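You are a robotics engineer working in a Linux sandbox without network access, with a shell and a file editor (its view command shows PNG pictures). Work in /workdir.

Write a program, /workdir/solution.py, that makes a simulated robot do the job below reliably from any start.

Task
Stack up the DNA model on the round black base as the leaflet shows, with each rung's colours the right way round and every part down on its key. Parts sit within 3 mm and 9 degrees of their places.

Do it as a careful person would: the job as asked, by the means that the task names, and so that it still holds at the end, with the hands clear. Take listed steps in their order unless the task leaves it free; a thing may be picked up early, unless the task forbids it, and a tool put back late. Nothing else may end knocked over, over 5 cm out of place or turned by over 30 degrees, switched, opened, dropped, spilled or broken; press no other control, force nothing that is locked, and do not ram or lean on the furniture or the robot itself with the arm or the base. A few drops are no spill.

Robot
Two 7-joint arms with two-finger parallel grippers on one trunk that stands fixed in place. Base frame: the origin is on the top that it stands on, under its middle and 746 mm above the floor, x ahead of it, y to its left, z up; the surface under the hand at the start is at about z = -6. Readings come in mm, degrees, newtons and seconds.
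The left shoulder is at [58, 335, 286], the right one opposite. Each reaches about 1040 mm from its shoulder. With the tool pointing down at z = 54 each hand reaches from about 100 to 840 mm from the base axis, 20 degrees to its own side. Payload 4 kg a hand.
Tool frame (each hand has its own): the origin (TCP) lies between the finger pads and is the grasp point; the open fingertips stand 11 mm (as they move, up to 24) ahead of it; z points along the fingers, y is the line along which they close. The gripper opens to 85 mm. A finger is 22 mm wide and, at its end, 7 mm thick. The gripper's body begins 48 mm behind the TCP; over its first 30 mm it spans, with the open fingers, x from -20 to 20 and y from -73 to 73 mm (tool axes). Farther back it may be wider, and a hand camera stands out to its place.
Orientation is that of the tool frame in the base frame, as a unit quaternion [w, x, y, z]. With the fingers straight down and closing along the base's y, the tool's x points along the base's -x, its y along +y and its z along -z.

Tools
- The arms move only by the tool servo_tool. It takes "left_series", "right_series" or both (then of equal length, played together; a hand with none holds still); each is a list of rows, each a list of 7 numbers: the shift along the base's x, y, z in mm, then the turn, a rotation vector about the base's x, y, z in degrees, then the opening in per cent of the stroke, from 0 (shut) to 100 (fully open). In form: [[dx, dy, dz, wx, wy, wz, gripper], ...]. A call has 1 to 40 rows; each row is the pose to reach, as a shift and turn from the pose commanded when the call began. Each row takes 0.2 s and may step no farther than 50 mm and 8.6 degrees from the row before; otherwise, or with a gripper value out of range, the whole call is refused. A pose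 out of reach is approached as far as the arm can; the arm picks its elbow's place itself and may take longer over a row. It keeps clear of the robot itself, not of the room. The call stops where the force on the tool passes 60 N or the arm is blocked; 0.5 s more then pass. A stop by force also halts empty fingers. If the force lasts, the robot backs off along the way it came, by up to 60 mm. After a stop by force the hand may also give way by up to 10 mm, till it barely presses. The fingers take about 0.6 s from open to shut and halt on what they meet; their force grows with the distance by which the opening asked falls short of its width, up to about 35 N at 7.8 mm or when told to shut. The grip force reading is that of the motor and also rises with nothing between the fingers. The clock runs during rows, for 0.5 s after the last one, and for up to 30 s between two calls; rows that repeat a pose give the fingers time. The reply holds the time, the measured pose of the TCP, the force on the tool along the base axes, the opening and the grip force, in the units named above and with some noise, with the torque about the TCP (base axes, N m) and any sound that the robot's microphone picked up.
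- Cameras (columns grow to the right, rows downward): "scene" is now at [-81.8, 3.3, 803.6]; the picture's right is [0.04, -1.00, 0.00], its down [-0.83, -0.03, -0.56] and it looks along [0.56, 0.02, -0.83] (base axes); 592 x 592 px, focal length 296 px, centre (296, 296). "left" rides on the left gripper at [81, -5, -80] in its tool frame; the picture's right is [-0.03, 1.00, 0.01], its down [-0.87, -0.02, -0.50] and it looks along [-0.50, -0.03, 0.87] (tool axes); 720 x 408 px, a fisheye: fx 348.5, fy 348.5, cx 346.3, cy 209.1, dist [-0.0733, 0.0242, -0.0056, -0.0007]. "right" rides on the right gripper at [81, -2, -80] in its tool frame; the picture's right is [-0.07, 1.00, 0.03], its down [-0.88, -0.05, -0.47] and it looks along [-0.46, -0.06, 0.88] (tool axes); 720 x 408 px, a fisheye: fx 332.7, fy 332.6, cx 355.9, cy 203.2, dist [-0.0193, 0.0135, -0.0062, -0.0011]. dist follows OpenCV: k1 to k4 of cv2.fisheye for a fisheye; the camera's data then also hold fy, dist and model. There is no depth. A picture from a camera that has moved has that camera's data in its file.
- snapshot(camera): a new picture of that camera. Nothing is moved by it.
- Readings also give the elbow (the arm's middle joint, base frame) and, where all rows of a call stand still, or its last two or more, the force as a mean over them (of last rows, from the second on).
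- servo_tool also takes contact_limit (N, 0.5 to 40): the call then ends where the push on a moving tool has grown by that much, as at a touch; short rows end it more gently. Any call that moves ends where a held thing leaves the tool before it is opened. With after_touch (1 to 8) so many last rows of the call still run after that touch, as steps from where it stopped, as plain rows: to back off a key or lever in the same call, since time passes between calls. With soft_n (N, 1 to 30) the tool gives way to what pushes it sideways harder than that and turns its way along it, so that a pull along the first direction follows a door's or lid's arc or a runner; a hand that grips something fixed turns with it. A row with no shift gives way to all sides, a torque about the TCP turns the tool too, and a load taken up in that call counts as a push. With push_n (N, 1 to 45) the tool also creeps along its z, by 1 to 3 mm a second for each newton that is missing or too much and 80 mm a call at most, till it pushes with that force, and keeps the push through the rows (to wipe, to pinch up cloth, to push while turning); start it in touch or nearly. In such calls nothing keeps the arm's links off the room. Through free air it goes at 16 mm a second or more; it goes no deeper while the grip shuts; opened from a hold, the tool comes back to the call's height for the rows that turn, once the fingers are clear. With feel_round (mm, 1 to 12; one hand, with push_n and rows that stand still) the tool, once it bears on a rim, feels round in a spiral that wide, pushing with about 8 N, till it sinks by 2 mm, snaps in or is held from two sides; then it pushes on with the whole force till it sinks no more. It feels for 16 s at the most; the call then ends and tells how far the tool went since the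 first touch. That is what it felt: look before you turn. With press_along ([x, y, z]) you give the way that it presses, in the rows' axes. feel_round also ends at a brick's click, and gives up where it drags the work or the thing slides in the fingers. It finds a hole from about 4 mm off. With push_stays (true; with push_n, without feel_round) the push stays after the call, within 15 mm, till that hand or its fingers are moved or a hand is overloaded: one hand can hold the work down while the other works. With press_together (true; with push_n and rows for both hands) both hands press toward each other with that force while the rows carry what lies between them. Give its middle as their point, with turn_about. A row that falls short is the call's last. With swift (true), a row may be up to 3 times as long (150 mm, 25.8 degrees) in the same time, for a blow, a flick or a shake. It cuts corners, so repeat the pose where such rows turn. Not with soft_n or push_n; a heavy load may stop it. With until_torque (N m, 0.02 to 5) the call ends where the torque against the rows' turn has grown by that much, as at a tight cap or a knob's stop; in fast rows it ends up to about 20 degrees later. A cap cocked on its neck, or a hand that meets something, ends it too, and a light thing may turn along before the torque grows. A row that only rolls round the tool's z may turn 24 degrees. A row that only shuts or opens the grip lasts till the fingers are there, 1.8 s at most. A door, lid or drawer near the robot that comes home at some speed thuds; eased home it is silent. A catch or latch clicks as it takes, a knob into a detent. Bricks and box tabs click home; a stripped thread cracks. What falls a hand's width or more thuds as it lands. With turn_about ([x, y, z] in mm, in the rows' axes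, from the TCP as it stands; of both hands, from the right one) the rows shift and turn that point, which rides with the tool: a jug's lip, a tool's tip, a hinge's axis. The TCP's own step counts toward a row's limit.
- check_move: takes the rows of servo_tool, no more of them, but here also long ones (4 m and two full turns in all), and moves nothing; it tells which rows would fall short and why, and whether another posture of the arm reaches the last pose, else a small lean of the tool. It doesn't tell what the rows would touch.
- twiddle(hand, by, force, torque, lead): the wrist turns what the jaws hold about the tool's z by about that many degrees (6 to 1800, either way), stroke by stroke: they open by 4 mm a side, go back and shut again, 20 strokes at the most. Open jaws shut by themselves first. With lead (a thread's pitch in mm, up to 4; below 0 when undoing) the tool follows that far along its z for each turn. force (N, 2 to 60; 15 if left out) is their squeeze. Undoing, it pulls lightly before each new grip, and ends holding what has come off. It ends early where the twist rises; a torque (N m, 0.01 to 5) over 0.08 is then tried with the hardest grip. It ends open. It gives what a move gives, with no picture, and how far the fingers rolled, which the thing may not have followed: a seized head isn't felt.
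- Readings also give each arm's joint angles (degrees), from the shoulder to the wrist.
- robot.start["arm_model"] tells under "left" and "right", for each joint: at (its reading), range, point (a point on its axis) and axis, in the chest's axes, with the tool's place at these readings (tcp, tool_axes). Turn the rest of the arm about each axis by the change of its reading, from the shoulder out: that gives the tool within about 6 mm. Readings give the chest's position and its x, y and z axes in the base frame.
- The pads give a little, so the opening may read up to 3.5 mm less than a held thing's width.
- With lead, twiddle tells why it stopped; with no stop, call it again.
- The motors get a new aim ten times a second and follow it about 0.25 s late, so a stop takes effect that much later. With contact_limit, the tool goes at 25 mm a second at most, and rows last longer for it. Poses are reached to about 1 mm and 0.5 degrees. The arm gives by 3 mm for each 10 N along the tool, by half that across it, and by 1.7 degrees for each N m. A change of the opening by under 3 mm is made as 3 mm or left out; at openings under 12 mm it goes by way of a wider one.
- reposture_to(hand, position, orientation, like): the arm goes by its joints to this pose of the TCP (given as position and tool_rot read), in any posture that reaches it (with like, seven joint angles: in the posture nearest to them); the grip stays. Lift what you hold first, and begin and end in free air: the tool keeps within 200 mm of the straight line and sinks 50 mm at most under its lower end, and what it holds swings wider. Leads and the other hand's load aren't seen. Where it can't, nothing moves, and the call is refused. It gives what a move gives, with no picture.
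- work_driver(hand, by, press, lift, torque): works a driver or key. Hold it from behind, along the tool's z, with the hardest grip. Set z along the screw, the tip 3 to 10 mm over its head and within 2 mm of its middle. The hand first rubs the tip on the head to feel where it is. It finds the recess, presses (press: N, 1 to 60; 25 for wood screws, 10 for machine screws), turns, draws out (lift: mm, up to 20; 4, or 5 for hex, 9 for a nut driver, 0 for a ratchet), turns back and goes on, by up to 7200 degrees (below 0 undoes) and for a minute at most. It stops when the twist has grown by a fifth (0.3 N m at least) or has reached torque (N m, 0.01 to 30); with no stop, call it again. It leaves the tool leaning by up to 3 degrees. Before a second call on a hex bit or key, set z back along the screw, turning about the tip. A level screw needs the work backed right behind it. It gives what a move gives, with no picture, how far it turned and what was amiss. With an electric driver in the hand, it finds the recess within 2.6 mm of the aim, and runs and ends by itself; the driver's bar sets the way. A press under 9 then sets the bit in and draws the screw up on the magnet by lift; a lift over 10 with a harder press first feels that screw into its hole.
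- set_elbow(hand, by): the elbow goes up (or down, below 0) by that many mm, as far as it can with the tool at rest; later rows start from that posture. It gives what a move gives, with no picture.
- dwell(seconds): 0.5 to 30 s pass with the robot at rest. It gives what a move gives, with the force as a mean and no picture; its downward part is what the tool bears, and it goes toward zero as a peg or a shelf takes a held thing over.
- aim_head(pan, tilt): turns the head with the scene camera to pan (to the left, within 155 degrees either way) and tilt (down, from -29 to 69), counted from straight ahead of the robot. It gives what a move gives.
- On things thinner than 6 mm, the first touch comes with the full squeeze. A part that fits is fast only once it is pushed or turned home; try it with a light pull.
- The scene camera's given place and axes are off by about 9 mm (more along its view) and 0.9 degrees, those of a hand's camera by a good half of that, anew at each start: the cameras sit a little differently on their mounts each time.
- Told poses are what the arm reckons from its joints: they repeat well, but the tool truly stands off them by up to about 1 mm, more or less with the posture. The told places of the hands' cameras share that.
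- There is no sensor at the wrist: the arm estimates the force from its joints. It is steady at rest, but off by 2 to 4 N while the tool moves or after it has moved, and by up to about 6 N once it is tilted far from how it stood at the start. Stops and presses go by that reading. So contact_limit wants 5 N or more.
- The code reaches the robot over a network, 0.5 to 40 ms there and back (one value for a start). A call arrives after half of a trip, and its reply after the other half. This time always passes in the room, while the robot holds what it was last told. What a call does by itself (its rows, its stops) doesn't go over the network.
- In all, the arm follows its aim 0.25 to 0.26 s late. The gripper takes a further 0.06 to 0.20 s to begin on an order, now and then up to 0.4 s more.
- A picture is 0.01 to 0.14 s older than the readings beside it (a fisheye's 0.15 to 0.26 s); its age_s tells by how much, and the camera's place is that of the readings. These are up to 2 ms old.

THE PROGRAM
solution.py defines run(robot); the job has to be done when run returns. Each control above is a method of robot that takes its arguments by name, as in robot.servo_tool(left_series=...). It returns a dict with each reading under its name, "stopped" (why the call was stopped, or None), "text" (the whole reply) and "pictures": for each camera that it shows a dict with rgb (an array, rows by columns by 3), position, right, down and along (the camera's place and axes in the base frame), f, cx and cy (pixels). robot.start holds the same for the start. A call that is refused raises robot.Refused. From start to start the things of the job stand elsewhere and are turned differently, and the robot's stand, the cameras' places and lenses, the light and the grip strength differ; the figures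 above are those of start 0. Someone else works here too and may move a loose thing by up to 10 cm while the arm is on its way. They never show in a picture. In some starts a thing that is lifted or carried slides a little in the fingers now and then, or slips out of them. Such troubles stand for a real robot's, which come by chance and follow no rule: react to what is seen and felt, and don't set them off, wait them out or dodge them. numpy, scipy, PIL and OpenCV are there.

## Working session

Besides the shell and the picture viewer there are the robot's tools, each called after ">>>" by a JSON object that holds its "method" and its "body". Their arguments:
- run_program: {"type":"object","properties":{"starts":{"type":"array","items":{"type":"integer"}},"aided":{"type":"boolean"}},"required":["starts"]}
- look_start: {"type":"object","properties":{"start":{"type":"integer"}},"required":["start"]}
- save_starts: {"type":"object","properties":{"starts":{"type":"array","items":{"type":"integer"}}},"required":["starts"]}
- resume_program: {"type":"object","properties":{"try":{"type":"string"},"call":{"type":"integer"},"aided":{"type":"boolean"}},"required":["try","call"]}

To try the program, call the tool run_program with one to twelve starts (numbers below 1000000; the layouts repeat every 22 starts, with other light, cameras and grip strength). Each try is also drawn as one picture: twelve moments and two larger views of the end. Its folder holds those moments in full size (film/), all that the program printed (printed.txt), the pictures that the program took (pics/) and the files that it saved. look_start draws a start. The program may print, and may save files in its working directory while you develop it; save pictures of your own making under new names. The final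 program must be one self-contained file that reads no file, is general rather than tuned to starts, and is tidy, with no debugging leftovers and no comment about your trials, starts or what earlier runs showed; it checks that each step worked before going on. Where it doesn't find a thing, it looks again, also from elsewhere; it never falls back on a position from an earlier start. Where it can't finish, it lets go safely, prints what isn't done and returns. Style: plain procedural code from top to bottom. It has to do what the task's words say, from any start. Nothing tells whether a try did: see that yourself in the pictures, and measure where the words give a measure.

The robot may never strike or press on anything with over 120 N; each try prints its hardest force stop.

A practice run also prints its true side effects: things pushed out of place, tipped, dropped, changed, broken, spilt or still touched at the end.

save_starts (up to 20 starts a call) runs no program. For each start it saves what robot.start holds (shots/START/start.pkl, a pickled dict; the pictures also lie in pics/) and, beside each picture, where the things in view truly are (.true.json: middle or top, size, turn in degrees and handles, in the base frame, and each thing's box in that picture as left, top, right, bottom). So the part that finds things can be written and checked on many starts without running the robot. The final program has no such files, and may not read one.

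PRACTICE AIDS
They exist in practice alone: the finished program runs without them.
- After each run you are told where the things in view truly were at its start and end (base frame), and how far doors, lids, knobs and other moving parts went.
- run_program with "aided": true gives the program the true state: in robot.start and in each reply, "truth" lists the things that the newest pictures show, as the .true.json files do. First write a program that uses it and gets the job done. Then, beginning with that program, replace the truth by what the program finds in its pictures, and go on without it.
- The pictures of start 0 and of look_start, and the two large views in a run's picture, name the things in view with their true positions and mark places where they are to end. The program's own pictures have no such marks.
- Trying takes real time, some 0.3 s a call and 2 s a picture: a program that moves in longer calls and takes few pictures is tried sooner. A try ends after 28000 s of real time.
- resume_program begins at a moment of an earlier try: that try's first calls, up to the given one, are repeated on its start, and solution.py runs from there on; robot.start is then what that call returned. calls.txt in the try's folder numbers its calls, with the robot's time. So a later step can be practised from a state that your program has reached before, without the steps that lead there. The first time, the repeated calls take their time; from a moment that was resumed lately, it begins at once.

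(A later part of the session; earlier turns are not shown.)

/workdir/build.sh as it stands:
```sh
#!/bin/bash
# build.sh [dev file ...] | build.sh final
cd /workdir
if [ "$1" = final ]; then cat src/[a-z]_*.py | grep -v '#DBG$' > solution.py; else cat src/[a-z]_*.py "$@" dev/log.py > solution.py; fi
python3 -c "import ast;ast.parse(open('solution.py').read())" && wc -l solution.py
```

```bash
cd /workdir && cp -r src src_bak_020 && ./build.sh final && sed -n 1,330p solution.py
```

```text
1947 solution.py
"""Stacks the DNA model on its base in the order that the leaflet shows.

The head camera finds the base and the leaflet. Each hand then calibrates its camera on the base,
one hand reads the leaflet, and both survey the parts. Every part is measured close up, taken by
its hub, measured again in the fingers and lowered onto the key by touch; its seat is checked by
depth and by sight before the next one is fetched. A part that is awkward to reach is first laid
down at a clear place. After any setback the model is counted and the table surveyed again, and a
part that has fallen over is righted. Units are mm, degrees and newtons.
"""
from contextlib import suppress
from itertools import product

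import cv2
import numpy as np
from scipy.optimize import least_squares
from scipy.spatial.transform import Rotation

HANDS = ("left", "right")
UP = np.array([0.0, 0.0, 1.0])

# The kit at nominal size; its true scale is measured on the base.
BASE_RADIUS, BASE_RIM, BASE_TOP, POST_TOP = 65.0, 15.2, 18.6, 29.8
LABEL = ((-35.1, -47.1), (35.1, -47.1), (35.1, -32.9), (-35.1, -32.9))
HUB_RADIUS, HUB_HEIGHT, HUB_BEVEL = 12.5, 10.0, 0.2
KEY_LENGTH, KEY_WIDTH, KEY_HEIGHT = 18.0, 7.0, 6.2
RUNG_REACH, RUNG_HEIGHT = 58.5, 21.0
TWIST = 36.0
BOARD_HEIGHT = 8.0

# Hue, its spread and the least saturation of each colour.
COLOURS = {"red": (355, 16, 0.4), "green": (125, 38, 0.28), "blue": (217, 20, 0.42),
           "yellow": (50, 13, 0.42), "purple": (268, 24, 0.25), "wood": (32, 15, 0.2)}
PARTNER = {"red": "green", "green": "red", "yellow": "blue", "blue": "yellow"}
# A rung is named after the colour of the arm along its x axis.
RUNGS = ("green", "blue")

# The leaflet's print, measured from the middle of its foot: the pictured bases (middle, half
# axes, darkness), and in each step the new rung's two arms, the one that leads the helix first.
SHEET_WIDTH, SHEET_HEIGHT, SHEET_SLOPE, SHEET_DEPTH = 420.0, 298.0, 60.0, 195.0
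SHEET_DISCS = ((-151.5, 215.5, 36.6, 30.0, 1.0), (-51.3, 213.6, 34.9, 28.7, 0.5), (49.4, 208.2, 28.2, 22.8, 0.5),
               (150.4, 204.8, 23.9, 19.1, 0.5), (-151.5, 115.9, 22.0, 17.9, 0.5), (-50.9, 115.6, 21.8, 17.8, 0.5),
               (49.9, 116.2, 22.6, 18.3, 0.5), (150.9, 113.5, 19.3, 15.6, 0.5), (-153.8, 25.5, 17.1, 14.4, 0.5),
               (-26.0, 29.8, 23.4, 18.6, 1.0), (125.7, 44.8, 34.4, 34.1, 0.8))
SHEET_ARMS = (((-36.3, 231.1), (-66.8, 240.1)), ((62.3, 233.7), (36.6, 228.9)), ((158.6, 236.4), (143.6, 223.1)),
              ((-151.0, 151.2), (-152.5, 132.7)), ((-57.9, 153.4), (-44.7, 139.4)), ((39.4, 154.7), (59.7, 148.7)),
              ((141.7, 145.4), (159.5, 148.9)), ((-159.1, 54.6), (-148.1, 64.3)))

# The arms, and a hand as balls in its tool frame (x, y, z, radius), the fingertips first.
SHOULDER = {"left": np.array([58.0, 335.0, 286.0]), "right": np.array([58.0, -335.0, 286.0])}
OTHER = {"left": "right", "right": "left"}
WRIST_TO_TCP, NEAREST_WRIST, FARTHEST_WRIST, WRIST_TO_OTHER_ARM = 310.0, 251.0, 712.0, 150.0
HAND_BALLS = np.array([(0, 24, 10, 14), (0, -24, 10, 14), (0, 32, -18, 20), (0, -32, -18, 20),
                       (0, 42, -42, 23), (0, -42, -42, 23), (0, 44, -68, 25), (0, -44, -68, 25),
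                       (0, 0, -100, 46), (0, 0, -160, 48), (0, 0, -230, 48), (0, 0, -310, 55),
                       (90, 0, -95, 32), (58, 25, -160, 30), (58, -25, -160, 30), (-58, 0, -135, 32)], float)
# A finger as boxes (least and greatest corner), measured from the inner edge of its tip.
FINGER_BOXES = (((-11, 0, -12), (11, 8, 0)), ((-11.5, 0, -37), (11.5, 14, -8)), ((-19, 0, -72), (19, 42, -37)))
STROKE, FINGER_ROOM = 85.0, 4.5
# The robot's mast and the arms' feet (x, y, radius), and how far aside of the work a hand and an elbow may go.
PILLARS = np.array([(35.0, 0.0, 55.0), (60.0, 330.0, 52.0), (60.0, -330.0, 52.0)])
HAND_ROOM, ELBOW_ROOM = 520.0, 460.0
# The part of the table that is searched: least and greatest x and y.
TABLE_AREA = ((-20.0, -560.0), (640.0, 660.0))
# How a part that has fallen over may come to rest: its yaw, pitch and roll against lying upright.
RESTS = {"rung": ((0, 8, 75), (0, -8, -75), (0, 10, 152), (0, -10, -152), (0, 0, 180)),
         "spacer": tuple((yaw, 0, 90) for yaw in range(0, 180, 20)) + tuple((yaw, 0, 149) for yaw in range(0, 360, 60))}
# How far each coordinate may be off in the fit of a part that lies flat, or that slides in the fingers.
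LYING_FLAT, SLIDING_DOWN = (3, 3, 0.02, 0.02, 0.02, 10), (0.12, 0.12, 5, 0.02, 0.02, 10)
# Where to try for the key (toward the camera, to its side) with how much twist, and the twist's course.
SEARCH = ((0, 0, 4), (-1.2, 0, 5), (1.2, 0, 5), (0, 1.2, 7), (0, -1.2, 7))
WIGGLE = (0, 0.35, 0.7, 1, 0.6, 0.2, -0.2, -0.6, -1, -0.6, -0.2, 0.3, 0)
# How often a level is attempted before the job is given up.
MOST_ATTEMPTS = 10
# How far a seated part may be eased toward its true place.
PLAY = (1.1, 1.1, 0, 0, 0, 2.5)


# ---------------------------------------------------------------- frames and cameras

def turn(axis, degrees):
    """Rotation matrix about the x, y or z axis."""
    c, s = np.cos(np.radians(degrees)), np.sin(np.radians(degrees))
    if axis == "x":
        return np.array([[1, 0, 0], [0, c, -s], [0, s, c]])
    if axis == "y":
        return np.array([[c, 0, s], [0, 1, 0], [-s, 0, c]])
    return np.array([[c, -s, 0], [s, c, 0], [0, 0, 1]])


def frame(position=(0, 0, 0), rotation=None):
    pose = np.eye(4)
    pose[:3, 3] = position
    if rotation is not None:
        pose[:3, :3] = rotation
    return pose


def inverse(pose):
    return frame(-pose[:3, :3].T @ pose[:3, 3], pose[:3, :3].T)


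def apply(pose, points):
    return np.asarray(points, float) @ pose[:3, :3].T + pose[:3, 3]


def shifted(pose, by):
    return frame(pose[:3, 3] + by, pose[:3, :3])


def nudged(pose, change):
    """The pose shifted (mm) and turned (degrees) about its own origin, in the outer axes."""
    spin = cv2.Rodrigues(np.radians(np.asarray(change[3:6], float)))[0]
    return frame(pose[:3, 3] + change[:3], spin @ pose[:3, :3])


def difference(pose, origin):
    """The change that nudges origin to pose."""
    spin = Rotation.from_matrix(pose[:3, :3] @ origin[:3, :3].T).as_rotvec(degrees=True)
    return np.r_[pose[:3, 3] - origin[:3, 3], spin]


def wrap(degrees, period=360.0):
    return (degrees + period / 2) % period - period / 2


def heading(vector):
    return float(np.degrees(np.arctan2(vector[1], vector[0])))


def yaw_of(pose):
    return heading(pose[:3, 0])


def tilt_of(pose):
    return float(np.degrees(np.arccos(np.clip(pose[2, 2], -1, 1))))


def upright(position, yaw):
    return frame(position, turn("z", yaw))


def levelled(pose, within):
    """The pose set upright, unless it is tilted by more than within."""
    return upright(pose[:3, 3], yaw_of(pose)) if tilt_of(pose) < within else pose


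def hub_middle(pose, scale):
    return apply(pose, HUB_HEIGHT / 2 * scale * UP)


def part_at(middle, rotation, scale):
    """The pose of a part whose hub has that middle."""
    return frame(middle - HUB_HEIGHT / 2 * scale * rotation[:, 2], rotation)


def flipped(pose, scale):
    """The pose of a part that is turned over on the spot."""
    return part_at(hub_middle(pose, scale), pose[:3, :3] @ turn("x", 180), scale)


def fallen(pose):
    return tilt_of(pose) > 55


def upside_down(pose):
    return tilt_of(pose) > 125


def on_edge(pose):
    return fallen(pose) and not upside_down(pose)


def apart(first, second):
    """The level distance between two poses."""
    return float(np.linalg.norm(first[:2, 3] - second[:2, 3]))


def tool_axes(yaw, lean=0.0):
    """Fingers down, the camera toward yaw, the wrist leaning that way by lean."""
    return turn("z", yaw) @ turn("y", lean) @ np.diag([1.0, -1.0, -1.0])


def camera_frame(picture):
    axes = np.column_stack([picture["right"], picture["down"], picture["along"]])
    return frame(picture["position"], Rotation.from_matrix(axes).as_matrix())


def balanced(rgb):
    """The picture as floats, with the colour cast taken out of its greys."""
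    image = rgb.astype(np.float32) / 255
    some = image[::4, ::4].reshape(-1, 3)
    some = some[(some.min(1) > 0.15) & (some.max(1) < 0.97)]
    tint = np.log(some) - np.log(some).mean(1, keepdims=True)
    cast = np.zeros(3)
    for radius in (0.22, 0.18, 0.14, 0.1, 0.08):
        near = np.linalg.norm(tint - cast, axis=1) < radius
        if near.sum() > 200:
            cast = np.median(tint[near], axis=0)
    return image * np.exp(-cast).astype(np.float32)


def make_view(picture, pose=None, tool=None, opening=None):
    """A picture with its lens, its camera's pose and, for a hand, where the fingers are."""
    return {"image": cv2.GaussianBlur(balanced(picture["rgb"]), (0, 0), 0.7),
            "pose": camera_frame(picture) if pose is None else pose,
            "focal": np.array([picture["f"], picture.get("fy", picture["f"])]),
            "centre": np.array([picture["cx"], picture["cy"]]) - 0.5,
            "dist": picture.get("dist"), "tool": tool, "opening": opening, "screens": np.zeros((0, 4))}


def screened(view, balls):
    """The view, knowing that these balls (rows of x, y, z, radius) hide what lies behind them."""
    return dict(view, screens=np.vstack([view["screens"], balls]))


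def project(view, points):
    """Pixels of points of the base frame; what lies behind the camera lands far outside."""
    local = (np.asarray(points, float) - view["pose"][:3, 3]) @ view["pose"][:3, :3]
    off = np.maximum(np.hypot(local[..., 0], local[..., 1]), 1e-9)
    angle = np.arctan2(off, local[..., 2])
    if view["dist"] is None:
        radius = np.tan(np.minimum(angle, 1.5))
    else:
        k, square = view["dist"], angle ** 2
        radius = angle * (1 + square * (k[0] + square * (k[1] + square * (k[2] + square * k[3]))))
        radius = np.where(angle < 1.2, radius, 10 * angle)
    return view["centre"] + view["focal"] * local[..., :2] * (radius / off)[..., None]


def sample(image, pixels):
    """The image at an array of pixels with two leading axes."""
    pixels = pixels.astype(np.float32)
    return cv2.remap(image, pixels[..., 0], pixels[..., 1], cv2.INTER_LINEAR,
                     borderMode=cv2.BORDER_REPLICATE)


def crosses_box(eye, points, low, high):
    """Which of the lines from the eye to the points pass through the box."""
    span = points - eye
    span = np.where(np.abs(span) < 1e-9, 1e-9, span)
    first, second = (np.asarray(low) - eye) / span, (np.asarray(high) - eye) / span
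    enter, leave = np.minimum(first, second).max(-1), np.maximum(first, second).min(-1)
    return (enter < leave) & (enter < 1) & (leave > 0)


def in_sight(view, points):
    """Which points fall inside the picture and are neither screened nor behind the camera's own hand."""
    points = np.asarray(points, float)
    pixels = project(view, points)
    size = np.array(view["image"].shape[1::-1])
    seen = ((pixels > 3) & (pixels < size - 4)).all(-1)
    if view["tool"] is None:
        return seen
    seen &= np.linalg.norm((pixels - view["centre"]) / view["focal"], axis=-1) < 0.98
    rays, middles = points - view["pose"][:3, 3], view["screens"][:, :3] - view["pose"][:3, 3]
    lengths = np.linalg.norm(rays, axis=-1, keepdims=True)
    along = rays @ middles.T / lengths
    seen &= ~((along < lengths) & ((middles ** 2).sum(1) - along ** 2 < view["screens"][:, 3] ** 2)).any(-1)
    to_tool = inverse(view["tool"])
    eye, local = apply(to_tool, view["pose"][:3, 3]), apply(to_tool, points)
    half, tip = view["opening"] / 2, fingertip(view["opening"])
    for side in np.array([[1, 1, 1], [1, -1, 1]]):
        seen &= ~crosses_box(eye * side, local * side, (-12, half - 0.7, -20), (12, half + 14, tip + 1))
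        seen &= ~crosses_box(eye * side, local * side, (-19, half - 0.7, -60), (19, half + 36, tip - 37))
    return seen & ~crosses_box(eye, local, (-22, -75, -90), (22, 75, -46))


def fingertip(opening):
    """How far the fingertips stand ahead of the TCP at this opening."""
    return float(np.interp(opening, (0, 25, 41, 60, 85), (24.2, 23.8, 22.4, 19.0, 11.0)))


def hue_sat_val(image):
    return cv2.split(cv2.cvtColor(np.ascontiguousarray(image, np.float32), cv2.COLOR_RGB2HSV))


def colour_masks(image):
    hue, sat, val = hue_sat_val(image)
    return {name: (np.abs(wrap(hue - middle)) < spread) & (sat > least) & (val > 0.12)
            for name, (middle, spread, least) in COLOURS.items()}


def plan_view(view, low, high, height, pitch):
    """The picture laid on a level plane: the image, the point of each pixel, and which are seen."""
    x, y = np.meshgrid(np.arange(low[0], high[0], pitch), np.arange(low[1], high[1], pitch), indexing="ij")
    points = np.dstack([x, y, np.full(x.shape, float(height))])
    return sample(view["image"], project(view, points)), points, in_sight(view, points)


def blobs(mask, points, least, most):
    """The points of each connected patch whose area (mm2) lies between least and most."""
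    cell = np.linalg.norm(points[1, 0] - points[0, 0]) ** 2
    count, labels, stats, _ = cv2.connectedComponentsWithStats(mask.astype(np.uint8))
    return [points[labels == k] for k in range(1, count) if least < stats[k, 4] * cell < most]


def long_axis(points):
    """Direction of a level patch, with its length and width as a rectangle."""
    spread, axes = np.linalg.eigh(np.cov(points[:, :2].T))
    width, length = np.sqrt(12 * np.maximum(spread, 0))
    return np.r_[axes[:, 1], 0], length, width


# ---------------------------------------------------------------- fitting shapes to edges

def oval_edge(middle, radii, count, first=0.0, last=360.0):
    """Points and tangents along a level ellipse."""
    angle = np.radians(first + (last - first) * (np.arange(count) + 0.5) / count)
    a, b = np.broadcast_to(radii, 2)
    points = np.asarray(middle, float) + np.c_[a * np.cos(angle), b * np.sin(angle), 0 * angle]
    return np.c_[points, -a * np.sin(angle), b * np.cos(angle), 0 * angle]


def line_edge(start, end, count):
    start, end = np.asarray(start, float), np.asarray(end, float)
    points = start + (end - start) * np.linspace(0.1, 0.9, count)[:, None]
    return np.c_[points, np.tile(end - start, (count, 1))]


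def ball_edge(middle, radius, eye):
    toward = (eye - middle) / np.linalg.norm(eye - middle)
    first = np.cross(toward, (1, 0.1, 0))
    first /= np.linalg.norm(first)
    axes = np.array([first, np.cross(toward, first), toward])
    ring = oval_edge((0, 0, 0), radius, 18)
    return np.c_[middle + ring[:, :3] @ axes, ring[:, 3:] @ axes]


def polygon_edge(corners, height, counts):
    return np.vstack([line_edge((*corners[k], height), (*corners[(k + 1) % 4], height), counts[k % 2])
```

```bash
cd /workdir && grep -c "DBG\|truth" solution.py; sed -n 690,1010p solution.py
```

```text
0
            pose, share = best_of([(pose, share), fit_overturned(kind, [view], guess, scale)])
        if share > 0.62:
            parts.append({"kind": kind, "pose": pose, "share": share})
    return parts


# ---------------------------------------------------------------- moving the arms

def tool_pose(job, hand):
    w, x, y, z = job["reading"][hand + "_tool_rot"]
    return frame(job["reading"][hand + "_position"], Rotation.from_quat([x, y, z, w]).as_matrix())


def grip_width(job, hand):
    return job["reading"][hand + "_grip_width"]


def load_in(job, hand):
    return job["load"] if job["load"] is not None and job["load"]["hand"] == hand else None


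def look(job, hand):
    """A new view from a hand's camera."""
    tool, load = tool_pose(job, hand), job["load"]
    picture = job["robot"].snapshot(camera=hand)["pictures"][hand]
    view = make_view(picture, tool @ job["mount"][hand], tool, grip_width(job, hand))
    return view if load is None else screened(view, part_balls(load["kind"], tool @ load["pose"], job["scale"]))


def wrist_offset(hand, tool):
    return tool[:3, 3] - WRIST_TO_TCP * tool[:3, 2] - SHOULDER[hand]


def split_turn(hand, tool):
    """The tool's turn as a lean from straight down (a rotation vector), the heading of the arm,
    and the roll of the wrist, which is zero with the camera on the side away from the shoulder."""
    axis = np.array([tool[1, 2], -tool[0, 2], 0.0])
    size = np.linalg.norm(axis)
    lean = axis / max(size, 1e-9) * np.arctan2(size, -tool[2, 2])
    outward = heading(wrist_offset(hand, tool))
    return lean, outward, wrap(heading(cv2.Rodrigues(-lean)[0] @ tool[:3, 0]) - outward)


def part_balls(kind, pose, scale):
    """A part as balls: rows of x, y, z, radius."""
    balls = [(0, 0, 8, 13)]
    if kind != "spacer":
        for side in (-1, 1):
            balls += [(side * x, 0, 5, 7.5) for x in (18, 26, 34, 43, 52)] + [(side * 49, side * 17, 15, 8)]
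    balls = np.array(balls, float) * scale
    return np.c_[apply(pose, balls[:, :3]), balls[:, 3]]


def hand_balls(job, tool, load=None):
    balls = HAND_BALLS
    if load is not None:
        balls = np.vstack([balls, part_balls(load["kind"], load["pose"], job["scale"])])
    return np.c_[apply(tool, balls[:, :3]), balls[:, 3]]


def stack_height(job, level):
    """The highest point of the model with so many parts on it."""
    return job["table"] + (POST_TOP + HUB_HEIGHT * level + (11 if level % 2 else KEY_HEIGHT)) * job["scale"]


def rise_needed(job, balls, margin, level=None):
    """For each ball, how far it must rise to be clear of the model and of the leaflet."""
    radius, scale = balls[:, 3] + margin, job["scale"]
    rise = np.full(len(balls), -np.inf)
    away = np.linalg.norm(balls[:, :2] - job["middle"], axis=1)
    for reach, top in ((BASE_RADIUS * scale, job["table"] + BASE_TOP * scale),
                       (RUNG_REACH * scale, stack_height(job, job["level"] if level is None else level))):
        room = radius ** 2 - np.maximum(away - reach, 0) ** 2
        rise = np.where(room > 0, np.maximum(rise, top + np.sqrt(np.abs(room)) - balls[:, 2]), rise)
    local = apply(inverse(upright(job["sheet"][:3, 3], yaw_of(job["sheet"]))), balls[:, :3])
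    slope = np.radians(SHEET_SLOPE)
    over = (np.abs(local[:, 0]) < SHEET_WIDTH / 2 + radius) & (local[:, 1] < SHEET_DEPTH + radius)
    face = np.minimum(local[:, 1] * np.tan(slope) + radius / np.cos(slope), SHEET_HEIGHT * np.sin(slope) + 5 + radius)
    return np.where(over, np.maximum(rise, face - local[:, 2]), rise)


def raised(job, hand, tool, load=None):
    """The pose, raised till the hand and its load are well clear and the elbow can fold to it."""
    balls = hand_balls(job, tool, load)
    clutter = job["table"] + BOARD_HEIGHT + RUNG_HEIGHT * job["scale"] + 12
    wrist = wrist_offset(hand, tool)
    room = (NEAREST_WRIST + 6) ** 2 - wrist[:2] @ wrist[:2]
    rise = max(0, rise_needed(job, balls, 12).max(), (clutter + balls[:, 3] - balls[:, 2]).max(),
               np.sqrt(room) - wrist[2] if room > 0 else 0)
    return shifted(tool, rise * UP)


def route(job, hand, start, goal, load=None):
    """Poses from start to goal that pass over everything, keep a load low and roll the wrist the way it can go."""
    lean0, outward0, roll0 = split_turn(hand, start)
    lean1, outward1, roll1 = split_turn(hand, goal)
    yaw0, yaw1 = outward0 + roll0, outward1 + roll1
    count = int(max(np.linalg.norm(goal[:3, 3] - start[:3, 3]) / 30,
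                    np.hypot(yaw1 - yaw0, np.degrees(np.linalg.norm(lean1 - lean0))) / 7)) + 2
    line = np.linspace(start[:3, 3], goal[:3, 3], count)
    if load is not None:
        line[1:-1, 2] = line[:, 2].min()
    poses = []
    for point, share in zip(line, np.linspace(0, 1, count)):
        axes = cv2.Rodrigues(lean0 + share * (lean1 - lean0))[0] @ tool_axes(yaw0 + share * (yaw1 - yaw0))
        poses.append(raised(job, hand, frame(point, axes), load))
    heights = np.array([pose[2, 3] for pose in poses])
    lifted = np.pad(np.where(heights > line[:, 2] + 0.01, heights, -np.inf), 1, constant_values=-np.inf)
    heights = np.max([heights, lifted[:-2], lifted[2:]], axis=0)
    heights = np.minimum(np.maximum.accumulate(heights), np.maximum.accumulate(heights[::-1])[::-1])
    return [shifted(pose, (height - pose[2, 3]) * UP) for pose, height in zip(poses, heights)] + [goal]


def steps_through(start, poses, step):
    """The poses, with more between them so that none is over step mm or 8 degrees from the last."""
    fine = []
    for pose in poses:
        change = difference(pose, start)
        count = int(np.ceil(max(np.linalg.norm(change[:3]) / step, np.linalg.norm(change[3:]) / 8) - 1e-6))
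        fine += [nudged(start, change * k / count) for k in range(1, count + 1)]
        start = pose
    return fine or [start]


def rows_to(job, hand, poses):
    opening = float(np.clip(100 * job["opening"][hand] / STROKE, 0, 100))
    return [[*map(float, difference(pose, job["aim"][hand])), opening] for pose in poses]


def play(job, hand, poses, **options):
    """One servo call through the poses. Tells whether the hand got to the last one unhindered."""
    job["reading"] = job["robot"].servo_tool(**{hand + "_series": rows_to(job, hand, poses)}, **options)
    miss = difference(tool_pose(job, hand), poses[-1])
    hindered = job["reading"]["stopped"] or "out of reach" in job["reading"]["text"]
    job["aim"][hand] = tool_pose(job, hand) if hindered else nudged(poses[-1], 0.3 * miss)
    return not job["reading"]["stopped"] and np.linalg.norm(miss[:3]) < 4 and np.linalg.norm(miss[3:]) < 2


def joints_of(job, hand):
    return np.array(job["reading"][hand + "_joint angles"], float)


def arm_at(job, hand, joints):
    """The elbow's place, the tool's pose and the tool's motion for each joint's degree, in a posture."""
    model = job["robot"].start["arm_model"][hand]
    pose, points, axes = frame(job["robot"].start["chest position"]), [], []
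    for point, axis, angle in zip(np.array(model["point"]), np.array(model["axis"]), joints - model["at"]):
        points.append(apply(pose, point))
        axes.append(pose[:3, :3] @ axis)
        pose = pose @ nudged(frame(point), np.r_[0, 0, 0, angle * axis]) @ frame(-point)
    tool = pose @ frame(model["tcp"], Rotation.from_matrix(np.transpose(model["tool_axes"])).as_matrix())
    return points[3], tool, np.c_[np.radians(np.cross(axes, tool[:3, 3] - np.array(points))), axes].T


def safe_steps(job, hand, joints, poses):
    """How many of the poses the arm can follow from a posture before its elbow sinks or nears a wall.

    The arm follows its rows with the least motion of its joints, so its posture can be foreseen.
    """
    side = np.sign(SHOULDER[hand][1])
    bound = max(side * job["alcove"] + ELBOW_ROOM, side * SHOULDER[hand][1] + 10)
    for count, (before, after) in enumerate(zip([job["aim"][hand]] + poses, poses)):
        change = difference(after, before)
        halfway = joints + np.linalg.pinv(arm_at(job, hand, joints)[2]) @ change / 2
        joints = joints + np.linalg.pinv(arm_at(job, hand, halfway)[2]) @ change
        if side * arm_at(job, hand, joints)[0][1] > bound or abs(joints[2]) > 65 or abs(joints[6]) > 165:
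            return count
    return len(poses)


def posture_for(job, hand, tool, swivel):
    """The joints that reach a pose with the upper arm rolled by swivel; at zero the elbow is straight up."""
    side, free = np.sign(SHOULDER[hand][1]), np.diag([1, 1, 0, 1, 1, 1, 1])
    _, outward, roll = split_turn(hand, tool)
    joints = np.array([swivel - side * outward, 30, swivel, 100, 90 * side * tool[1, 2], 70, -side * roll])
    for _ in range(30):
        _, reached, motion = arm_at(job, hand, joints)
        joints += 0.3 * np.linalg.pinv(motion @ free) @ difference(tool, reached)
    return joints


def swing_to(job, hand, tool, swivel=0):
    """Goes by the joints to a pose. Tells whether the hand arrived."""
    x, y, z, w = map(float, Rotation.from_matrix(tool[:3, :3]).as_quat())
    try:
        job["reading"] = job["robot"].reposture_to(hand=hand, position=tool[:3, 3].tolist(), orientation=[w, x, y, z],
                                                   like=posture_for(job, hand, tool, swivel).tolist())
    except job["robot"].Refused:
        return False
    job["aim"][hand] = tool_pose(job, hand)
    return not job["reading"]["stopped"]


def mind_elbow(job, hand, poses):
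    """Swings the elbow, in free air and with the tool hardly moving, if the arm can then follow more of the poses."""
    aim, joints = job["aim"][hand], joints_of(job, hand)
    best, most = None, safe_steps(job, hand, joints, poses)
    for swivel in (0, 15, -15, 30, -30, 45, -45):
        if most == len(poses):
            break
        posture = posture_for(job, hand, aim, swivel)
        stray = np.linalg.norm(arm_at(job, hand, (joints + posture) / 2)[1][:3, 3] - aim[:3, 3])
        count = safe_steps(job, hand, posture, poses)
        if stray < 28 and count > most:
            best, most = swivel, count
    if best is not None:
        free_air = shifted(raised(job, hand, shifted(aim, -30 * UP), load_in(job, hand)), 30 * UP)
        follow(job, hand, [free_air], 20)
        swing_to(job, hand, free_air, best)


def follow(job, hand, poses, step=45.0):
    """Moves through the poses and settles. Tells whether the hand arrived."""
    fine = steps_through(job["aim"][hand], poses, step)
    for first in range(0, len(fine), 38):
        rest = [] if fine[first + 38:] else fine[-1:] * 2
        if not play(job, hand, fine[first:first + 38] + rest):
            return False
    return True


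def go_to(job, hand, goal):
    """Moves over everything to the goal, in stages if the elbow would stray. Tells whether the hand arrived."""
    load = load_in(job, hand)
    for _ in range(6):
        mind_elbow(job, hand, steps_through(job["aim"][hand], route(job, hand, job["aim"][hand], goal, load), 45))
        poses = steps_through(job["aim"][hand], route(job, hand, job["aim"][hand], goal, load), 45)
        count = safe_steps(job, hand, joints_of(job, hand), poses)
        if count and not follow(job, hand, poses[:count]):
            return False
        if count == len(poses):
            return True
    return False


def travel(job, hand, goal):
    """Takes the hand, with what it holds, to the goal while the other one is parked."""
    park(job, OTHER[hand])
    job["parked"].discard(hand)
    if go_to(job, hand, goal):
        return True
    if job["load"] is not None and not still_holding(job, hand):
        return False
    # Away from the trunk and the walls, the arm has room to try once more.
    aim = job["aim"][hand]
    roomy = np.array([330, job["alcove"], aim[2, 3] + 30]) - aim[:3, 3]
    go_to(job, hand, raised(job, hand, shifted(aim, np.clip(roomy, -50, 50)), job["load"]))
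    return go_to(job, hand, goal)


def can_follow(job, hand, stations):
    """Asks the robot whether the hand could travel through these poses once the other one is parked."""
    park(job, OTHER[hand])
    poses, last = [], job["aim"][hand]
    for station in stations:
        poses += route(job, hand, last, station)[-2::-5][::-1] + [station]
        last = station
    reply = job["robot"].check_move(**{hand + "_series": rows_to(job, hand, poses[:40])})
    return "fall short" not in reply["text"]


def set_opening(job, hand, opening):
    job["opening"][hand] = opening
    play(job, hand, [job["aim"][hand]] * 2)


def still_holding(job, hand):
    return grip_width(job, hand) > 2.5


def parking_pose(job, hand):
    place = SHOULDER[hand] + (500, 0, 250)
    place[1] = np.clip(place[1], job["alcove"] - ELBOW_ROOM + 30, job["alcove"] + ELBOW_ROOM - 30)
    return frame(place, tool_axes(heading(place - SHOULDER[hand]), -25))


def park(job, hand):
    """Lifts an arm out of the other one's way, with its wrist in mid range."""
    if hand not in job["parked"] and not go_to(job, hand, parking_pose(job, hand)):
        unwind(job, hand)
    job["parked"].add(hand)


def unwind(job, hand):
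    """Parks an arm from any posture: with the elbow up and over the shoulder, its joints can turn freely."""
    job["reading"] = job["robot"].set_elbow(hand=hand, by=200.0)
    start = job["aim"][hand] = tool_pose(job, hand)
    outward = turn("z", split_turn(hand, start)[1])[:, 0]
    high = frame(SHOULDER[hand] + 350 * outward + 120 * UP, start[:3, :3])
    follow(job, hand, [frame((*start[:2, 3], high[2, 3]), start[:3, :3]), high])
    swing_to(job, hand, parking_pose(job, hand))


def feel_toward(job, hand, goal, step, limit):
    """Goes slowly toward the goal till the push has grown by limit. Tells whether it touched."""
    start = job["aim"][hand]
    way = goal[:3, 3] - start[:3, 3]
    play(job, hand, steps_through(start, [goal], max(step, np.linalg.norm(way) / 39)), contact_limit=limit)
    if not job["reading"]["stopped"]:
        return False
    share = (tool_pose(job, hand)[:3, 3] - start[:3, 3]) @ way / (way @ way)
    job["aim"][hand] = shifted(start, share * way)
    return True


def viewpoint(job, hand, target, distance, yaw, lean):
    """The tool's pose for the camera to look at the target from that far."""
    axes = tool_axes(yaw, lean)
    return raised(job, hand, frame(target - axes @ apply(job["mount"][hand], (0, 0, distance)), axes))


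# ---------------------------------------------------------------- getting to know the table

def new_job(robot):
    """What the program knows; the room is filled in as it is seen."""
    job = {"robot": robot, "reading": robot.start, "aim": {}, "opening": {}, "mount": {}, "parked": set(),
           "table": -6.0, "scale": 1.0, "middle": None, "alcove": None, "sheet": None, "base": {}, "boards": [],
           "order": [], "parts": [], "level": 0, "load": None, "failures": []}
    for hand in HANDS:
        job["aim"][hand], job["opening"][hand] = tool_pose(job, hand), STROKE
        job["mount"][hand] = inverse(job["aim"][hand]) @ camera_frame(robot.start["pictures"][hand])
```

```bash
cd /workdir && sed -n 1500,1947p solution.py
```

```text
    for some in sorted(ways, key=lambda some: min((way["cost"] for way in some), default=np.inf)):
        detour = first_workable(job, detour_plans(job, some))
        if detour is not None:
            return detour if plan is None or detour["cost"] < plan["cost"] else plan
    return plan


def choose_plan(job, parts, direct, like=None):
    """What to do next with one of these parts; one that has fallen over is righted first if that is easy."""
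    plans = [plan for part in parts if fallen(part["pose"])
             for plan in (tipping_plans if on_edge(part["pose"]) else handover_plans)(job, part)]
    righting = first_workable(job, preferring(like, plans))
    if righting is not None and righting["cost"] < 120:
        return righting
    return plan_transfer(job, [part for part in parts if not fallen(part["pose"])], direct, like) or righting


def soon_blocked(job):
    """The loose parts that can be taken now, but not once the model has grown."""
    near = [part for part in job["parts"] if np.linalg.norm(part["pose"][:2, 3] - job["middle"]) < 170]
    needed = [kind for kind, _ in job["order"][job["level"] + 1:]]
    return [part for part in near if part["kind"] in needed and not fallen(part["pose"])
            and not ways_to_take(job, part, job["level"] + 2) and ways_to_take(job, part, job["level"])]


# ---------------------------------------------------------------- taking and placing parts

def stereo_pair(job, hand, tool, height):
    """Two views from beside a tool pose, that far above it; none if the hand does not get there."""
    side = tool[:3, 1] * (1, 1, 0) * 30 * np.sign(tool[:3, 1] @ (job["aim"][hand][:3, 3] - tool[:3, 3]) + 0.1)
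    pairs = [[raised(job, hand, shifted(tool, way * side + height * UP), job["load"]) for way in ways]
             for ways in ((1, -1), (2, 0), (0, -2))]
    views = []
    if job["load"] is None:
        job["opening"][hand] = STROKE
    for station in next((pair for pair in pairs if all(strain(job, hand, pose) < np.inf for pose in pair)), pairs[0]):
        if not travel(job, hand, station):
            return []
        views.append(look(job, hand))
    return views


def forget(job, part):
    job["parts"] = [other for other in job["parts"] if other is not part]


def sight_loose(job, hand, views, part):
    """A loose part's pose as the close views show it, or None if it no longer lies there."""
    kind, scale = part["kind"], job["scale"]
    middle = hub_middle(part["pose"], scale) - HUB_HEIGHT / 2 * scale * UP
    spotted = [other for view in views for other in spot_parts(view, middle - 90, middle + 90, middle[2], scale)]
    guesses = [other["pose"] for other in spotted if same_part(other, part, 15)]
    guesses.append(flipped(part["pose"], scale) if kind == "spacer" and upside_down(part["pose"]) else part["pose"])
    pose, share = best_of(measure(kind, views, guess, scale) for guess in guesses)
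    doubt = 0.0 if key_where_expected(views, pose, scale) else 0.08
    if kind != "spacer" or doubt:
        pose, share = best_of([(pose, share - doubt), fit_overturned(kind, views, pose, scale)])
    pose, _ = fit(kind, views, with_key(kind, views, pose, scale), scale, (3, 3, 3, 8, 8, 3), (3, 2, 1.5))
    pose = right_way_round(kind, views, pose, scale)
    if tilt_of(pose) < (8 if kind == "spacer" else 3):
        pose, _ = fit(kind, views, levelled(pose, 90), scale, (3, 3, 3, 0.02, 0.02, 10), (3, 2, 1.5))
        sink = min(job["base"][hand][2, 3] + np.array([0, BOARD_HEIGHT]) - pose[2, 3], key=abs)
        if abs(sink) < 3.5:
            pose, _ = fit(kind, views, shifted(pose, 0.7 * sink * UP), scale, LYING_FLAT, (4, 3, 2, 1.5))
    on_rung = any(other["kind"] != kind == "spacer" and apart(other["pose"], pose) < 12 for other in spotted)
    return pose if share > 0.55 and not on_rung and (fallen(pose) or colours_right(kind, views, pose, scale)) else None


def measure_loose(job, plan):
    """Measures the plan's part close up. Tells whether it still lies there."""
    hand, part = plan["hand"], plan["part"]
    views = stereo_pair(job, hand, part["pose"] @ plan["grasp"], 55)
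    pose = sight_loose(job, hand, views, part) if views else None
    if pose is not None:
        part["pose"] = pose
    return pose is not None


def grip(job, plan):
    """Lowers the open fingers round the part, shuts them and lifts. Tells whether they took it."""
    hand, part, size = plan["hand"], plan["part"], grip_size(job, plan["by_key"])
    tool = part["pose"] @ plan["grasp"]
    above = shifted(tool, 20 * np.sign(part["pose"][2, 2]) * part["pose"][:3, 2])
    job["opening"][hand] = size + 2 * FINGER_ROOM
    if not travel(job, hand, above):
        return False
    feel_toward(job, hand, tool, 2.5, 9)
    if np.linalg.norm(difference(tool_pose(job, hand), tool)[:3]) < 2:
        held = inverse(tool_pose(job, hand)) @ part["pose"]
        set_opening(job, hand, 0.0)
        if -3.5 < grip_width(job, hand) - size < 1.5:
            job["load"] = {"kind": part["kind"], "pose": shifted(held, (0, -held[1, 3], 0)), "size": size, "hand": hand}
            forget(job, part)
        else:
            set_opening(job, hand, size + 2 * FINGER_ROOM)
    follow(job, hand, [above], 8)
    return job["load"] is not None


def in_hand(job, hand, views):
    """Notes how the load sits in the fingers, where it may have slid down. Tells whether it is seen well."""
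    load, scale = job["load"], job["scale"]
    tool = inverse(load["pose"])
    views = [dict(view, tool=tool, pose=tool @ job["mount"][hand], screens=np.zeros((0, 4))) for view in views]
    slid, _ = max((fit(load["kind"], views, frame(-depth * UP), scale, SLIDING_DOWN, (6, 4, 2.5, 1.5))
                   for depth in (0, 2.5, 5, 7.5)), key=lambda found: found[1] - 0.015 * abs(found[0][2, 3]))
    guess = frame(slid[2, 3] * (slid[2, 3] < -1.2) * UP)
    pose, share = fit(load["kind"], views, guess, scale, LYING_FLAT, (9, 6, 4, 2.5, 1.5))
    if share < 0.4 or apart(pose, guess) > 2.2:
        return False
    load["pose"] = load["pose"] @ (guess if load["kind"] == "spacer" else pose)
    return True


def release(job, hand):
    """Opens the fingers just clear of the load and lifts them off it."""
    set_opening(job, hand, job["load"]["size"] + 2 * FINGER_ROOM)
    job["load"] = None
    follow(job, hand, [shifted(job["aim"][hand], 25 * UP)], 8)


def lay_down(job, hand, place):
    """Sets the load down by touch, unless something is in the way there. Tells whether it did."""
    load = job["load"]
    tool = place @ inverse(load["pose"])
    above = shifted(tool, 32 * UP)
    if not (still_holding(job, hand) and travel(job, hand, above)):
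        return False
    feel_toward(job, hand, shifted(tool, -12 * UP), 1.2, 7)
    if not still_holding(job, hand) or height_over(job, hand, place) > 9:
        follow(job, hand, [above], 8)
        return False
    job["parts"].append({"kind": load["kind"], "pose": place})
    release(job, hand)
    return True


def empty_hand(job):
    """Lays down whatever a hand still holds at a clear place nearby. Tells whether that went as planned."""
    if job["load"] is None:
        return True
    hand, grasp = job["load"]["hand"], inverse(job["load"]["pose"])
    places = [place for place in free_places(job, job["load"]) if strain(job, hand, place @ grasp) < np.inf
              and rise_needed(job, hand_balls(job, place @ grasp), 10).max() <= 0]
    places.sort(key=lambda place: strain(job, hand, place @ grasp) + min(handiness(job, place, job["level"]), 100)
                + 0.1 * apart(place, job["aim"][hand]))
    while places and still_holding(job, hand):
        if lay_down(job, hand, places[0]):
            return True
        places = [place for place in places if apart(place, places[0]) > 90]
    if still_holding(job, hand):
        feel_toward(job, hand, shifted(job["aim"][hand], (job["table"] - job["aim"][hand][2, 3]) * UP), 2.5, 6)
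    release(job, hand)
    return False


def tip_over(job, plan):
    """Pushes over a part that lies on edge."""
    hand, start = plan["hand"], plan["part"]["pose"] @ plan["grasp"]
    job["opening"][hand] = 0.0
    if travel(job, hand, shifted(start, 20 * UP)):
        if not feel_toward(job, hand, start, 2.5, 7):
            feel_toward(job, hand, plan["goal"] @ plan["grasp"], 2.5, 7)
        follow(job, hand, [shifted(job["aim"][hand], 25 * UP)], 8)


def hanging(job, hand, tool):
    """A pose with the fingers down from which the hand can swing to this level one."""
    wrist = tool[:3, 3] - WRIST_TO_TCP * tool[:3, 2]
    _, outward, roll = split_turn(hand, tool)
    return raised(job, hand, frame((*wrist[:2], job["table"] + 220), tool_axes(outward + roll)))


def take_key(job, hand, tool):
    """Feels along the fingers for a part in the other hand and shuts them. Tells whether they hold its key."""
    if not follow(job, hand, [tool @ frame(-20 * UP)], 15) or not feel_toward(job, hand, tool @ frame(10 * UP), 1.0, 6):
        return False
    set_opening(job, hand, 0.0)
    return still_holding(job, hand) and grip_width(job, hand) < grip_size(job, True) + 4


def hand_over(job, plan):
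    """Turns the load over by holding it out level to the other hand. Tells whether that one took it."""
    giver, taker, load = plan["hand"], OTHER[plan["hand"]], job["load"]
    level = {giver: plan["goal"] @ inverse(load["pose"]), taker: plan["goal"] @ plan["taking"] @ frame(-70 * UP)}
    ready = {hand: hanging(job, hand, tool) for hand, tool in level.items()}
    job["opening"][taker], taken = grip_size(job, True) + 3 * FINGER_ROOM, False
    if travel(job, giver, ready[giver]) and still_holding(job, giver):
        job["parked"].clear()
        if go_to(job, taker, ready[taker]) and all(swing_to(job, hand, tool) for hand, tool in level.items()):
            held = tool_pose(job, giver) @ load["pose"]
            taken = still_holding(job, giver) and take_key(job, taker, held @ plan["taking"])
            free = giver if taken else taker
            set_opening(job, free, load["size"] + 3 * FINGER_ROOM)
            for hand in (free, OTHER[free]):
                follow(job, hand, [job["aim"][hand] @ frame(-50 * UP)], 12)
        for hand in HANDS:
            swing_to(job, hand, ready[hand])
    if taken:
        load.update(hand=taker, pose=inverse(plan["taking"]), size=grip_size(job, True))
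    else:
        load["pose"] = flipped(load["pose"], job["scale"]) @ frame(-KEY_HEIGHT * UP)
    return taken


def move_base(job, hand, pose, share):
    """Notes where this hand sees the base. A slight shift counts only if it is seen clearly, and then by
    half; the turn counts only with a great shift, since the parts hide the marks that show it."""
    old = job["base"][hand]
    place, yaw = pose[:2, 3], yaw_of(pose)
    if apart(pose, old) < (4 if share > 0.7 else 8):
        place, yaw = old[:2, 3] + 0.5 * (share > 0.7) * (place - old[:2, 3]), yaw_of(old)
    change = upright((*place, old[2, 3]), yaw) @ inverse(old)
    job["base"] = {other: change @ base for other, base in job["base"].items()}
    job["middle"] = place


def fit_base(job, hand, views, guess, reaches):
    """Fits what the parts on it leave to be seen of the base."""
    change = guess @ inverse(job["base"][hand])
    for level, (kind, _) in enumerate(job["order"][:job["level"]]):
        views = [screened(view, part_balls(kind, change @ place_of(job, hand, level), job["scale"])) for view in views]
    return fit("base", views, guess, job["scale"], (5, 5, 0.1, 0.02, 0.02, 3), reaches)


def sight_seat(job, hand, views):
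    """Where the next part has to go to fit the top key, or None if the model is not as it was left."""
    scale, level = job["scale"], job["level"]
    base, share = fit_base(job, hand, views, job["base"][hand], (6, 4, 2.5, 1.5))
    if share > 0.4:
        move_base(job, hand, base, share)
    kind, place = (job["order"][level - 1][0], place_of(job, hand, level - 1)) if level else ("base", job["base"][hand])
    top, share = fit(kind, views, place, scale, (3, 3, 0.3, 0.02, 0.02, 5), (9, 6, 4, 2.5, 1.5))
    top = with_key(kind, views, top, scale)
    if share < 0.27 or apart(top, place) > (6 if share > 0.4 else 2.5):
        return None
    yaw = yaw_of(top) if abs(wrap(yaw_of(top) - yaw_of(place))) < 8 else yaw_of(place)
    return upright(top[:3, 3], yaw) @ inverse(place) @ place_of(job, hand, level)


def height_over(job, hand, seat):
    return (tool_pose(job, hand) @ job["load"]["pose"])[2, 3] - seat[2, 3]


def lower_onto_key(job, hand, seat):
    """Lowers the load onto the key by touch. Where it stops on the key's bevel, a slight twist to
    and fro lets it in; failing that it tries round about. Tells whether it went all the way down."""
    ahead, aside = turn("z", yaw_of(job["aim"][hand]))[:, :2].T
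    key = KEY_HEIGHT * job["scale"]
    for x, y, twist in SEARCH:
        spot, grasp = shifted(seat, x * ahead + y * aside), inverse(job["load"]["pose"])
        hover = shifted(spot @ grasp, (key + 2.5) * UP)
        follow(job, hand, [hover], 8)
        for twisted in (False, True):
            if still_holding(job, hand):
                feel_toward(job, hand, shifted(spot @ grasp, -5 * UP), 0.7, 7)
            if not still_holding(job, hand):
                return False
            if height_over(job, hand, seat) > (1.5 if twisted else key + 1.5):
                in_hand(job, hand, [look(job, hand)])
                grasp = inverse(job["load"]["pose"])
            height = height_over(job, hand, seat)
            if -3.5 < height < (2.4 if twisted else 1.5):
                return True
            if twisted or not 0 < height < key + 1.5:
                break
            pressed = shifted(spot, (height - 2) * UP)
            follow(job, hand, [pressed @ upright((0, 0, 0), twist * share) @ grasp for share in WIGGLE], 8)
        follow(job, hand, [hover], 4)
    return False


def put_on_model(job, hand, goal):
    """Brings the load to its place on the model. Tells whether it is seen to sit there."""
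    views = stereo_pair(job, hand, goal @ inverse(job["load"]["pose"]), 30) if still_holding(job, hand) else []
    if not views or not still_holding(job, hand) or not (in_hand(job, hand, views) or in_hand(job, hand, views[1:])):
        return False
    seat = sight_seat(job, hand, views)
    if seat is None:
        return False
    either_way = upright((0, 0, 0), 180 * (abs(wrap(yaw_of(seat) - yaw_of(goal))) > 90))
    seat, place = seat @ either_way, place_of(job, hand, job["level"]) @ either_way
    grasp = inverse(job["load"]["pose"])
    if not follow(job, hand, [shifted(seat @ grasp, 20 * UP)], 15) or not lower_onto_key(job, hand, seat):
        return False
    # The keys have some play, which is taken up toward the true place so that it does not add up.
    slack = np.clip(difference(place, seat), -np.array(PLAY), PLAY)
    slack[2] = height_over(job, hand, seat) + 0.4
    follow(job, hand, [nudged(seat, slack) @ inverse(job["load"]["pose"])], 8)
    release(job, hand)
    views = stereo_pair(job, hand, seat @ grasp, 55)
    return bool(views) and sits_right(job, views, sight_part(job, views, job["level"], seat), seat)


def sight_part(job, views, level, seat):
    """The part of this level, as the views show it at or just over its seat; None if the hub there is bare."""
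    kind, scale = job["order"][level][0], job["scale"]
    _, bare = fit("spacer", views, shifted(seat, -HUB_HEIGHT * scale * UP), scale, (3, 3, 1, 0.5, 0.5, 10))
    pose, share = best_of(fit(kind, views, seat @ upright((0, 0, 0), twist), scale, (3, 3, 5, 0.5, 0.5, 10))
                          for twist in (0, -6, 6))
    if share < 0.45 or pose[2, 3] > seat[2, 3] + 2.8:
        pose, share = measure(kind, views, shifted(seat, 4 * UP), scale, (3, 3, 5, 3, 3, 10))
    pose = with_key(kind, views, pose, scale)
    return {"kind": kind, "pose": pose} if share > max(bare, 0.38) and pose[2, 3] > seat[2, 3] - 5 else None


def sits_right(job, views, part, seat):
    """Whether a part is down on its seat, with its colours the right way round."""
    if part is None:
        return False
    miss = difference(part["pose"], seat)
    return (np.linalg.norm(miss[:2]) < 3 and miss[2] < 3 and np.linalg.norm(miss[3:]) < 8
            and colours_right(part["kind"], views, part["pose"], job["scale"]))


def transfer(job, parts, direct=True):
    """Takes one of these parts to the model or to a clear place. Tells whether it is known to be there now."""
    plan = choose_plan(job, parts, direct)
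    for _ in range(3):
        if plan is None:
            break
        part, hand, seen_for = plan["part"], plan["hand"], plan["part"]["pose"] @ plan["grasp"]
        if not measure_loose(job, plan):
            job["failures"].append((seen_for, 120))
            return False
        plan = choose_plan(job, [part], direct, seen_for)
        if plan and plan["hand"] == hand and np.abs(difference(part["pose"] @ plan["grasp"], seen_for)).max() < 32:
            break
    if plan is None:
        return False
    if plan["deed"] == "tip":
        tip_over(job, plan)
    if plan["deed"] == "tip" or not grip(job, plan):
        job["failures"].append((plan["part"]["pose"] @ plan["grasp"], 20))
        return False
    if plan["deed"] == "hand over":
        taken = hand_over(job, plan)
        return empty_hand(job) and taken
    done = (put_on_model if plan["deed"] == "stack" else lay_down)(job, plan["hand"], plan["goal"])
    if done and plan["deed"] == "stack":
        job["level"] += 1
    empty_hand(job)
    return done


# ---------------------------------------------------------------- the job

def find_model(job, hand, roll):
    """Looks at the model from one side and notes where its base stands. Gives the views, if they show it."""
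    target = np.r_[job["middle"], (job["table"] + 2 * stack_height(job, job["level"])) / 3]
    views = stereo_pair(job, hand, viewpoint(job, hand, target, 210, heading(target - SHOULDER[hand]) + roll, 5), 0)
    if not views:
        return []
    base, share = fit_base(job, hand, views, job["base"][hand], (6, 4, 2.5, 1.5))
    if share < 0.4:
        guesses = [find_base(view, job["middle"] - 190, job["middle"] + 190, base[2, 3], [job["scale"]])[0]
                   for view in views]
        base, share = best_of(fit_base(job, hand, views, guess, (12, 8, 5, 3, 2, 1.5)) for guess in guesses)
    if share < 0.4:
        return []
    move_base(job, hand, base, share)
    return views


def top_part(job, hand, views):
    """The level of the highest part that the views show on the model, and that part."""
    for level in reversed(range(min(job["level"] + 1, len(job["order"])))):
        part = sight_part(job, views, level, place_of(job, hand, level))
        if part is not None:
            return level, part
    return -1, None


def inspect_model(job):
    """Counts the parts on the model anew, believing a surprise only once two sides show it.

    Tells whether the model is sound, and gives the top part if that does not sit right.
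    """
    verdicts = [(job["level"] - 1, True)]
    for hand, roll in product(sorted(HANDS, key=lambda hand: hand in job["parked"]), (0, -70, 70)):
        views = find_model(job, hand, roll)
        if not views:
            continue
        level, part = top_part(job, hand, views)
        sound = part is None or sits_right(job, views, part, place_of(job, hand, level))
        if (level, sound) in verdicts:
            job["level"] = level + 1 if sound else level
            return sound, None if sound else part
        verdicts.append((level, sound))
    return False, None


def get_ready(job):
    """Finds the base, calibrates both hands and reads the leaflet. Gives what went wrong, if anything."""
    if not clear_the_view(job):
        return "the base or the leaflet was not found"
    for hand in HANDS:
        if not any(calibrate(job, hand, offset) for offset in (0, 20, -20, 10)):
            return f"the base could not be measured with the {hand} hand"
    leads = read_leaflet(job)
    if leads is None:
        return "the leaflet could not be read"
    job["order"] = building_order(leads)
    return None


def recover(job, least_rows):
    """After a setback: takes off a part that sits wrongly, and maps the loose parts again."""
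    _, misfit = inspect_model(job)
    if misfit is not None:
        transfer(job, [misfit], False)
    survey(job, least_rows)


def build(job):
    """Stacks the parts and checks the whole. Gives what went wrong, if anything."""
    survey(job)
    attempts = [0] * len(job["order"])
    for mending in range(3):
        if mending:
            recover(job, 1)
        while job["level"] < len(job["order"]):
            level, kind = job["level"], job["order"][job["level"]][0]
            attempts[level] += 1
            if attempts[level] > MOST_ATTEMPTS:
                return "the next part could not be found, taken or seated"
            urgent = [part for part in soon_blocked(job) if part["kind"] != kind and attempts[level] < 4]
            if not transfer(job, urgent or [part for part in job["parts"] if part["kind"] == kind], not urgent):
                recover(job, attempts[level] // 2)
        if inspect_model(job)[0] and job["level"] == len(job["order"]):
            return None
    return "the finished model is not seen to stand as it should"


def run(robot):
    job = new_job(robot)
    try:
        problem = get_ready(job) or build(job)
    except robot.Refused as refusal:
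        problem = f"the robot refused a move ({refusal})"
    with suppress(robot.Refused):
        empty_hand(job)
        for hand in HANDS:
            park(job, hand)
    if problem:
        print(f"Not done: {problem}. The model has {job['level']} of its {2 * len(SHEET_ARMS) - 1} parts.")
    else:
        print("The model is complete.")
```

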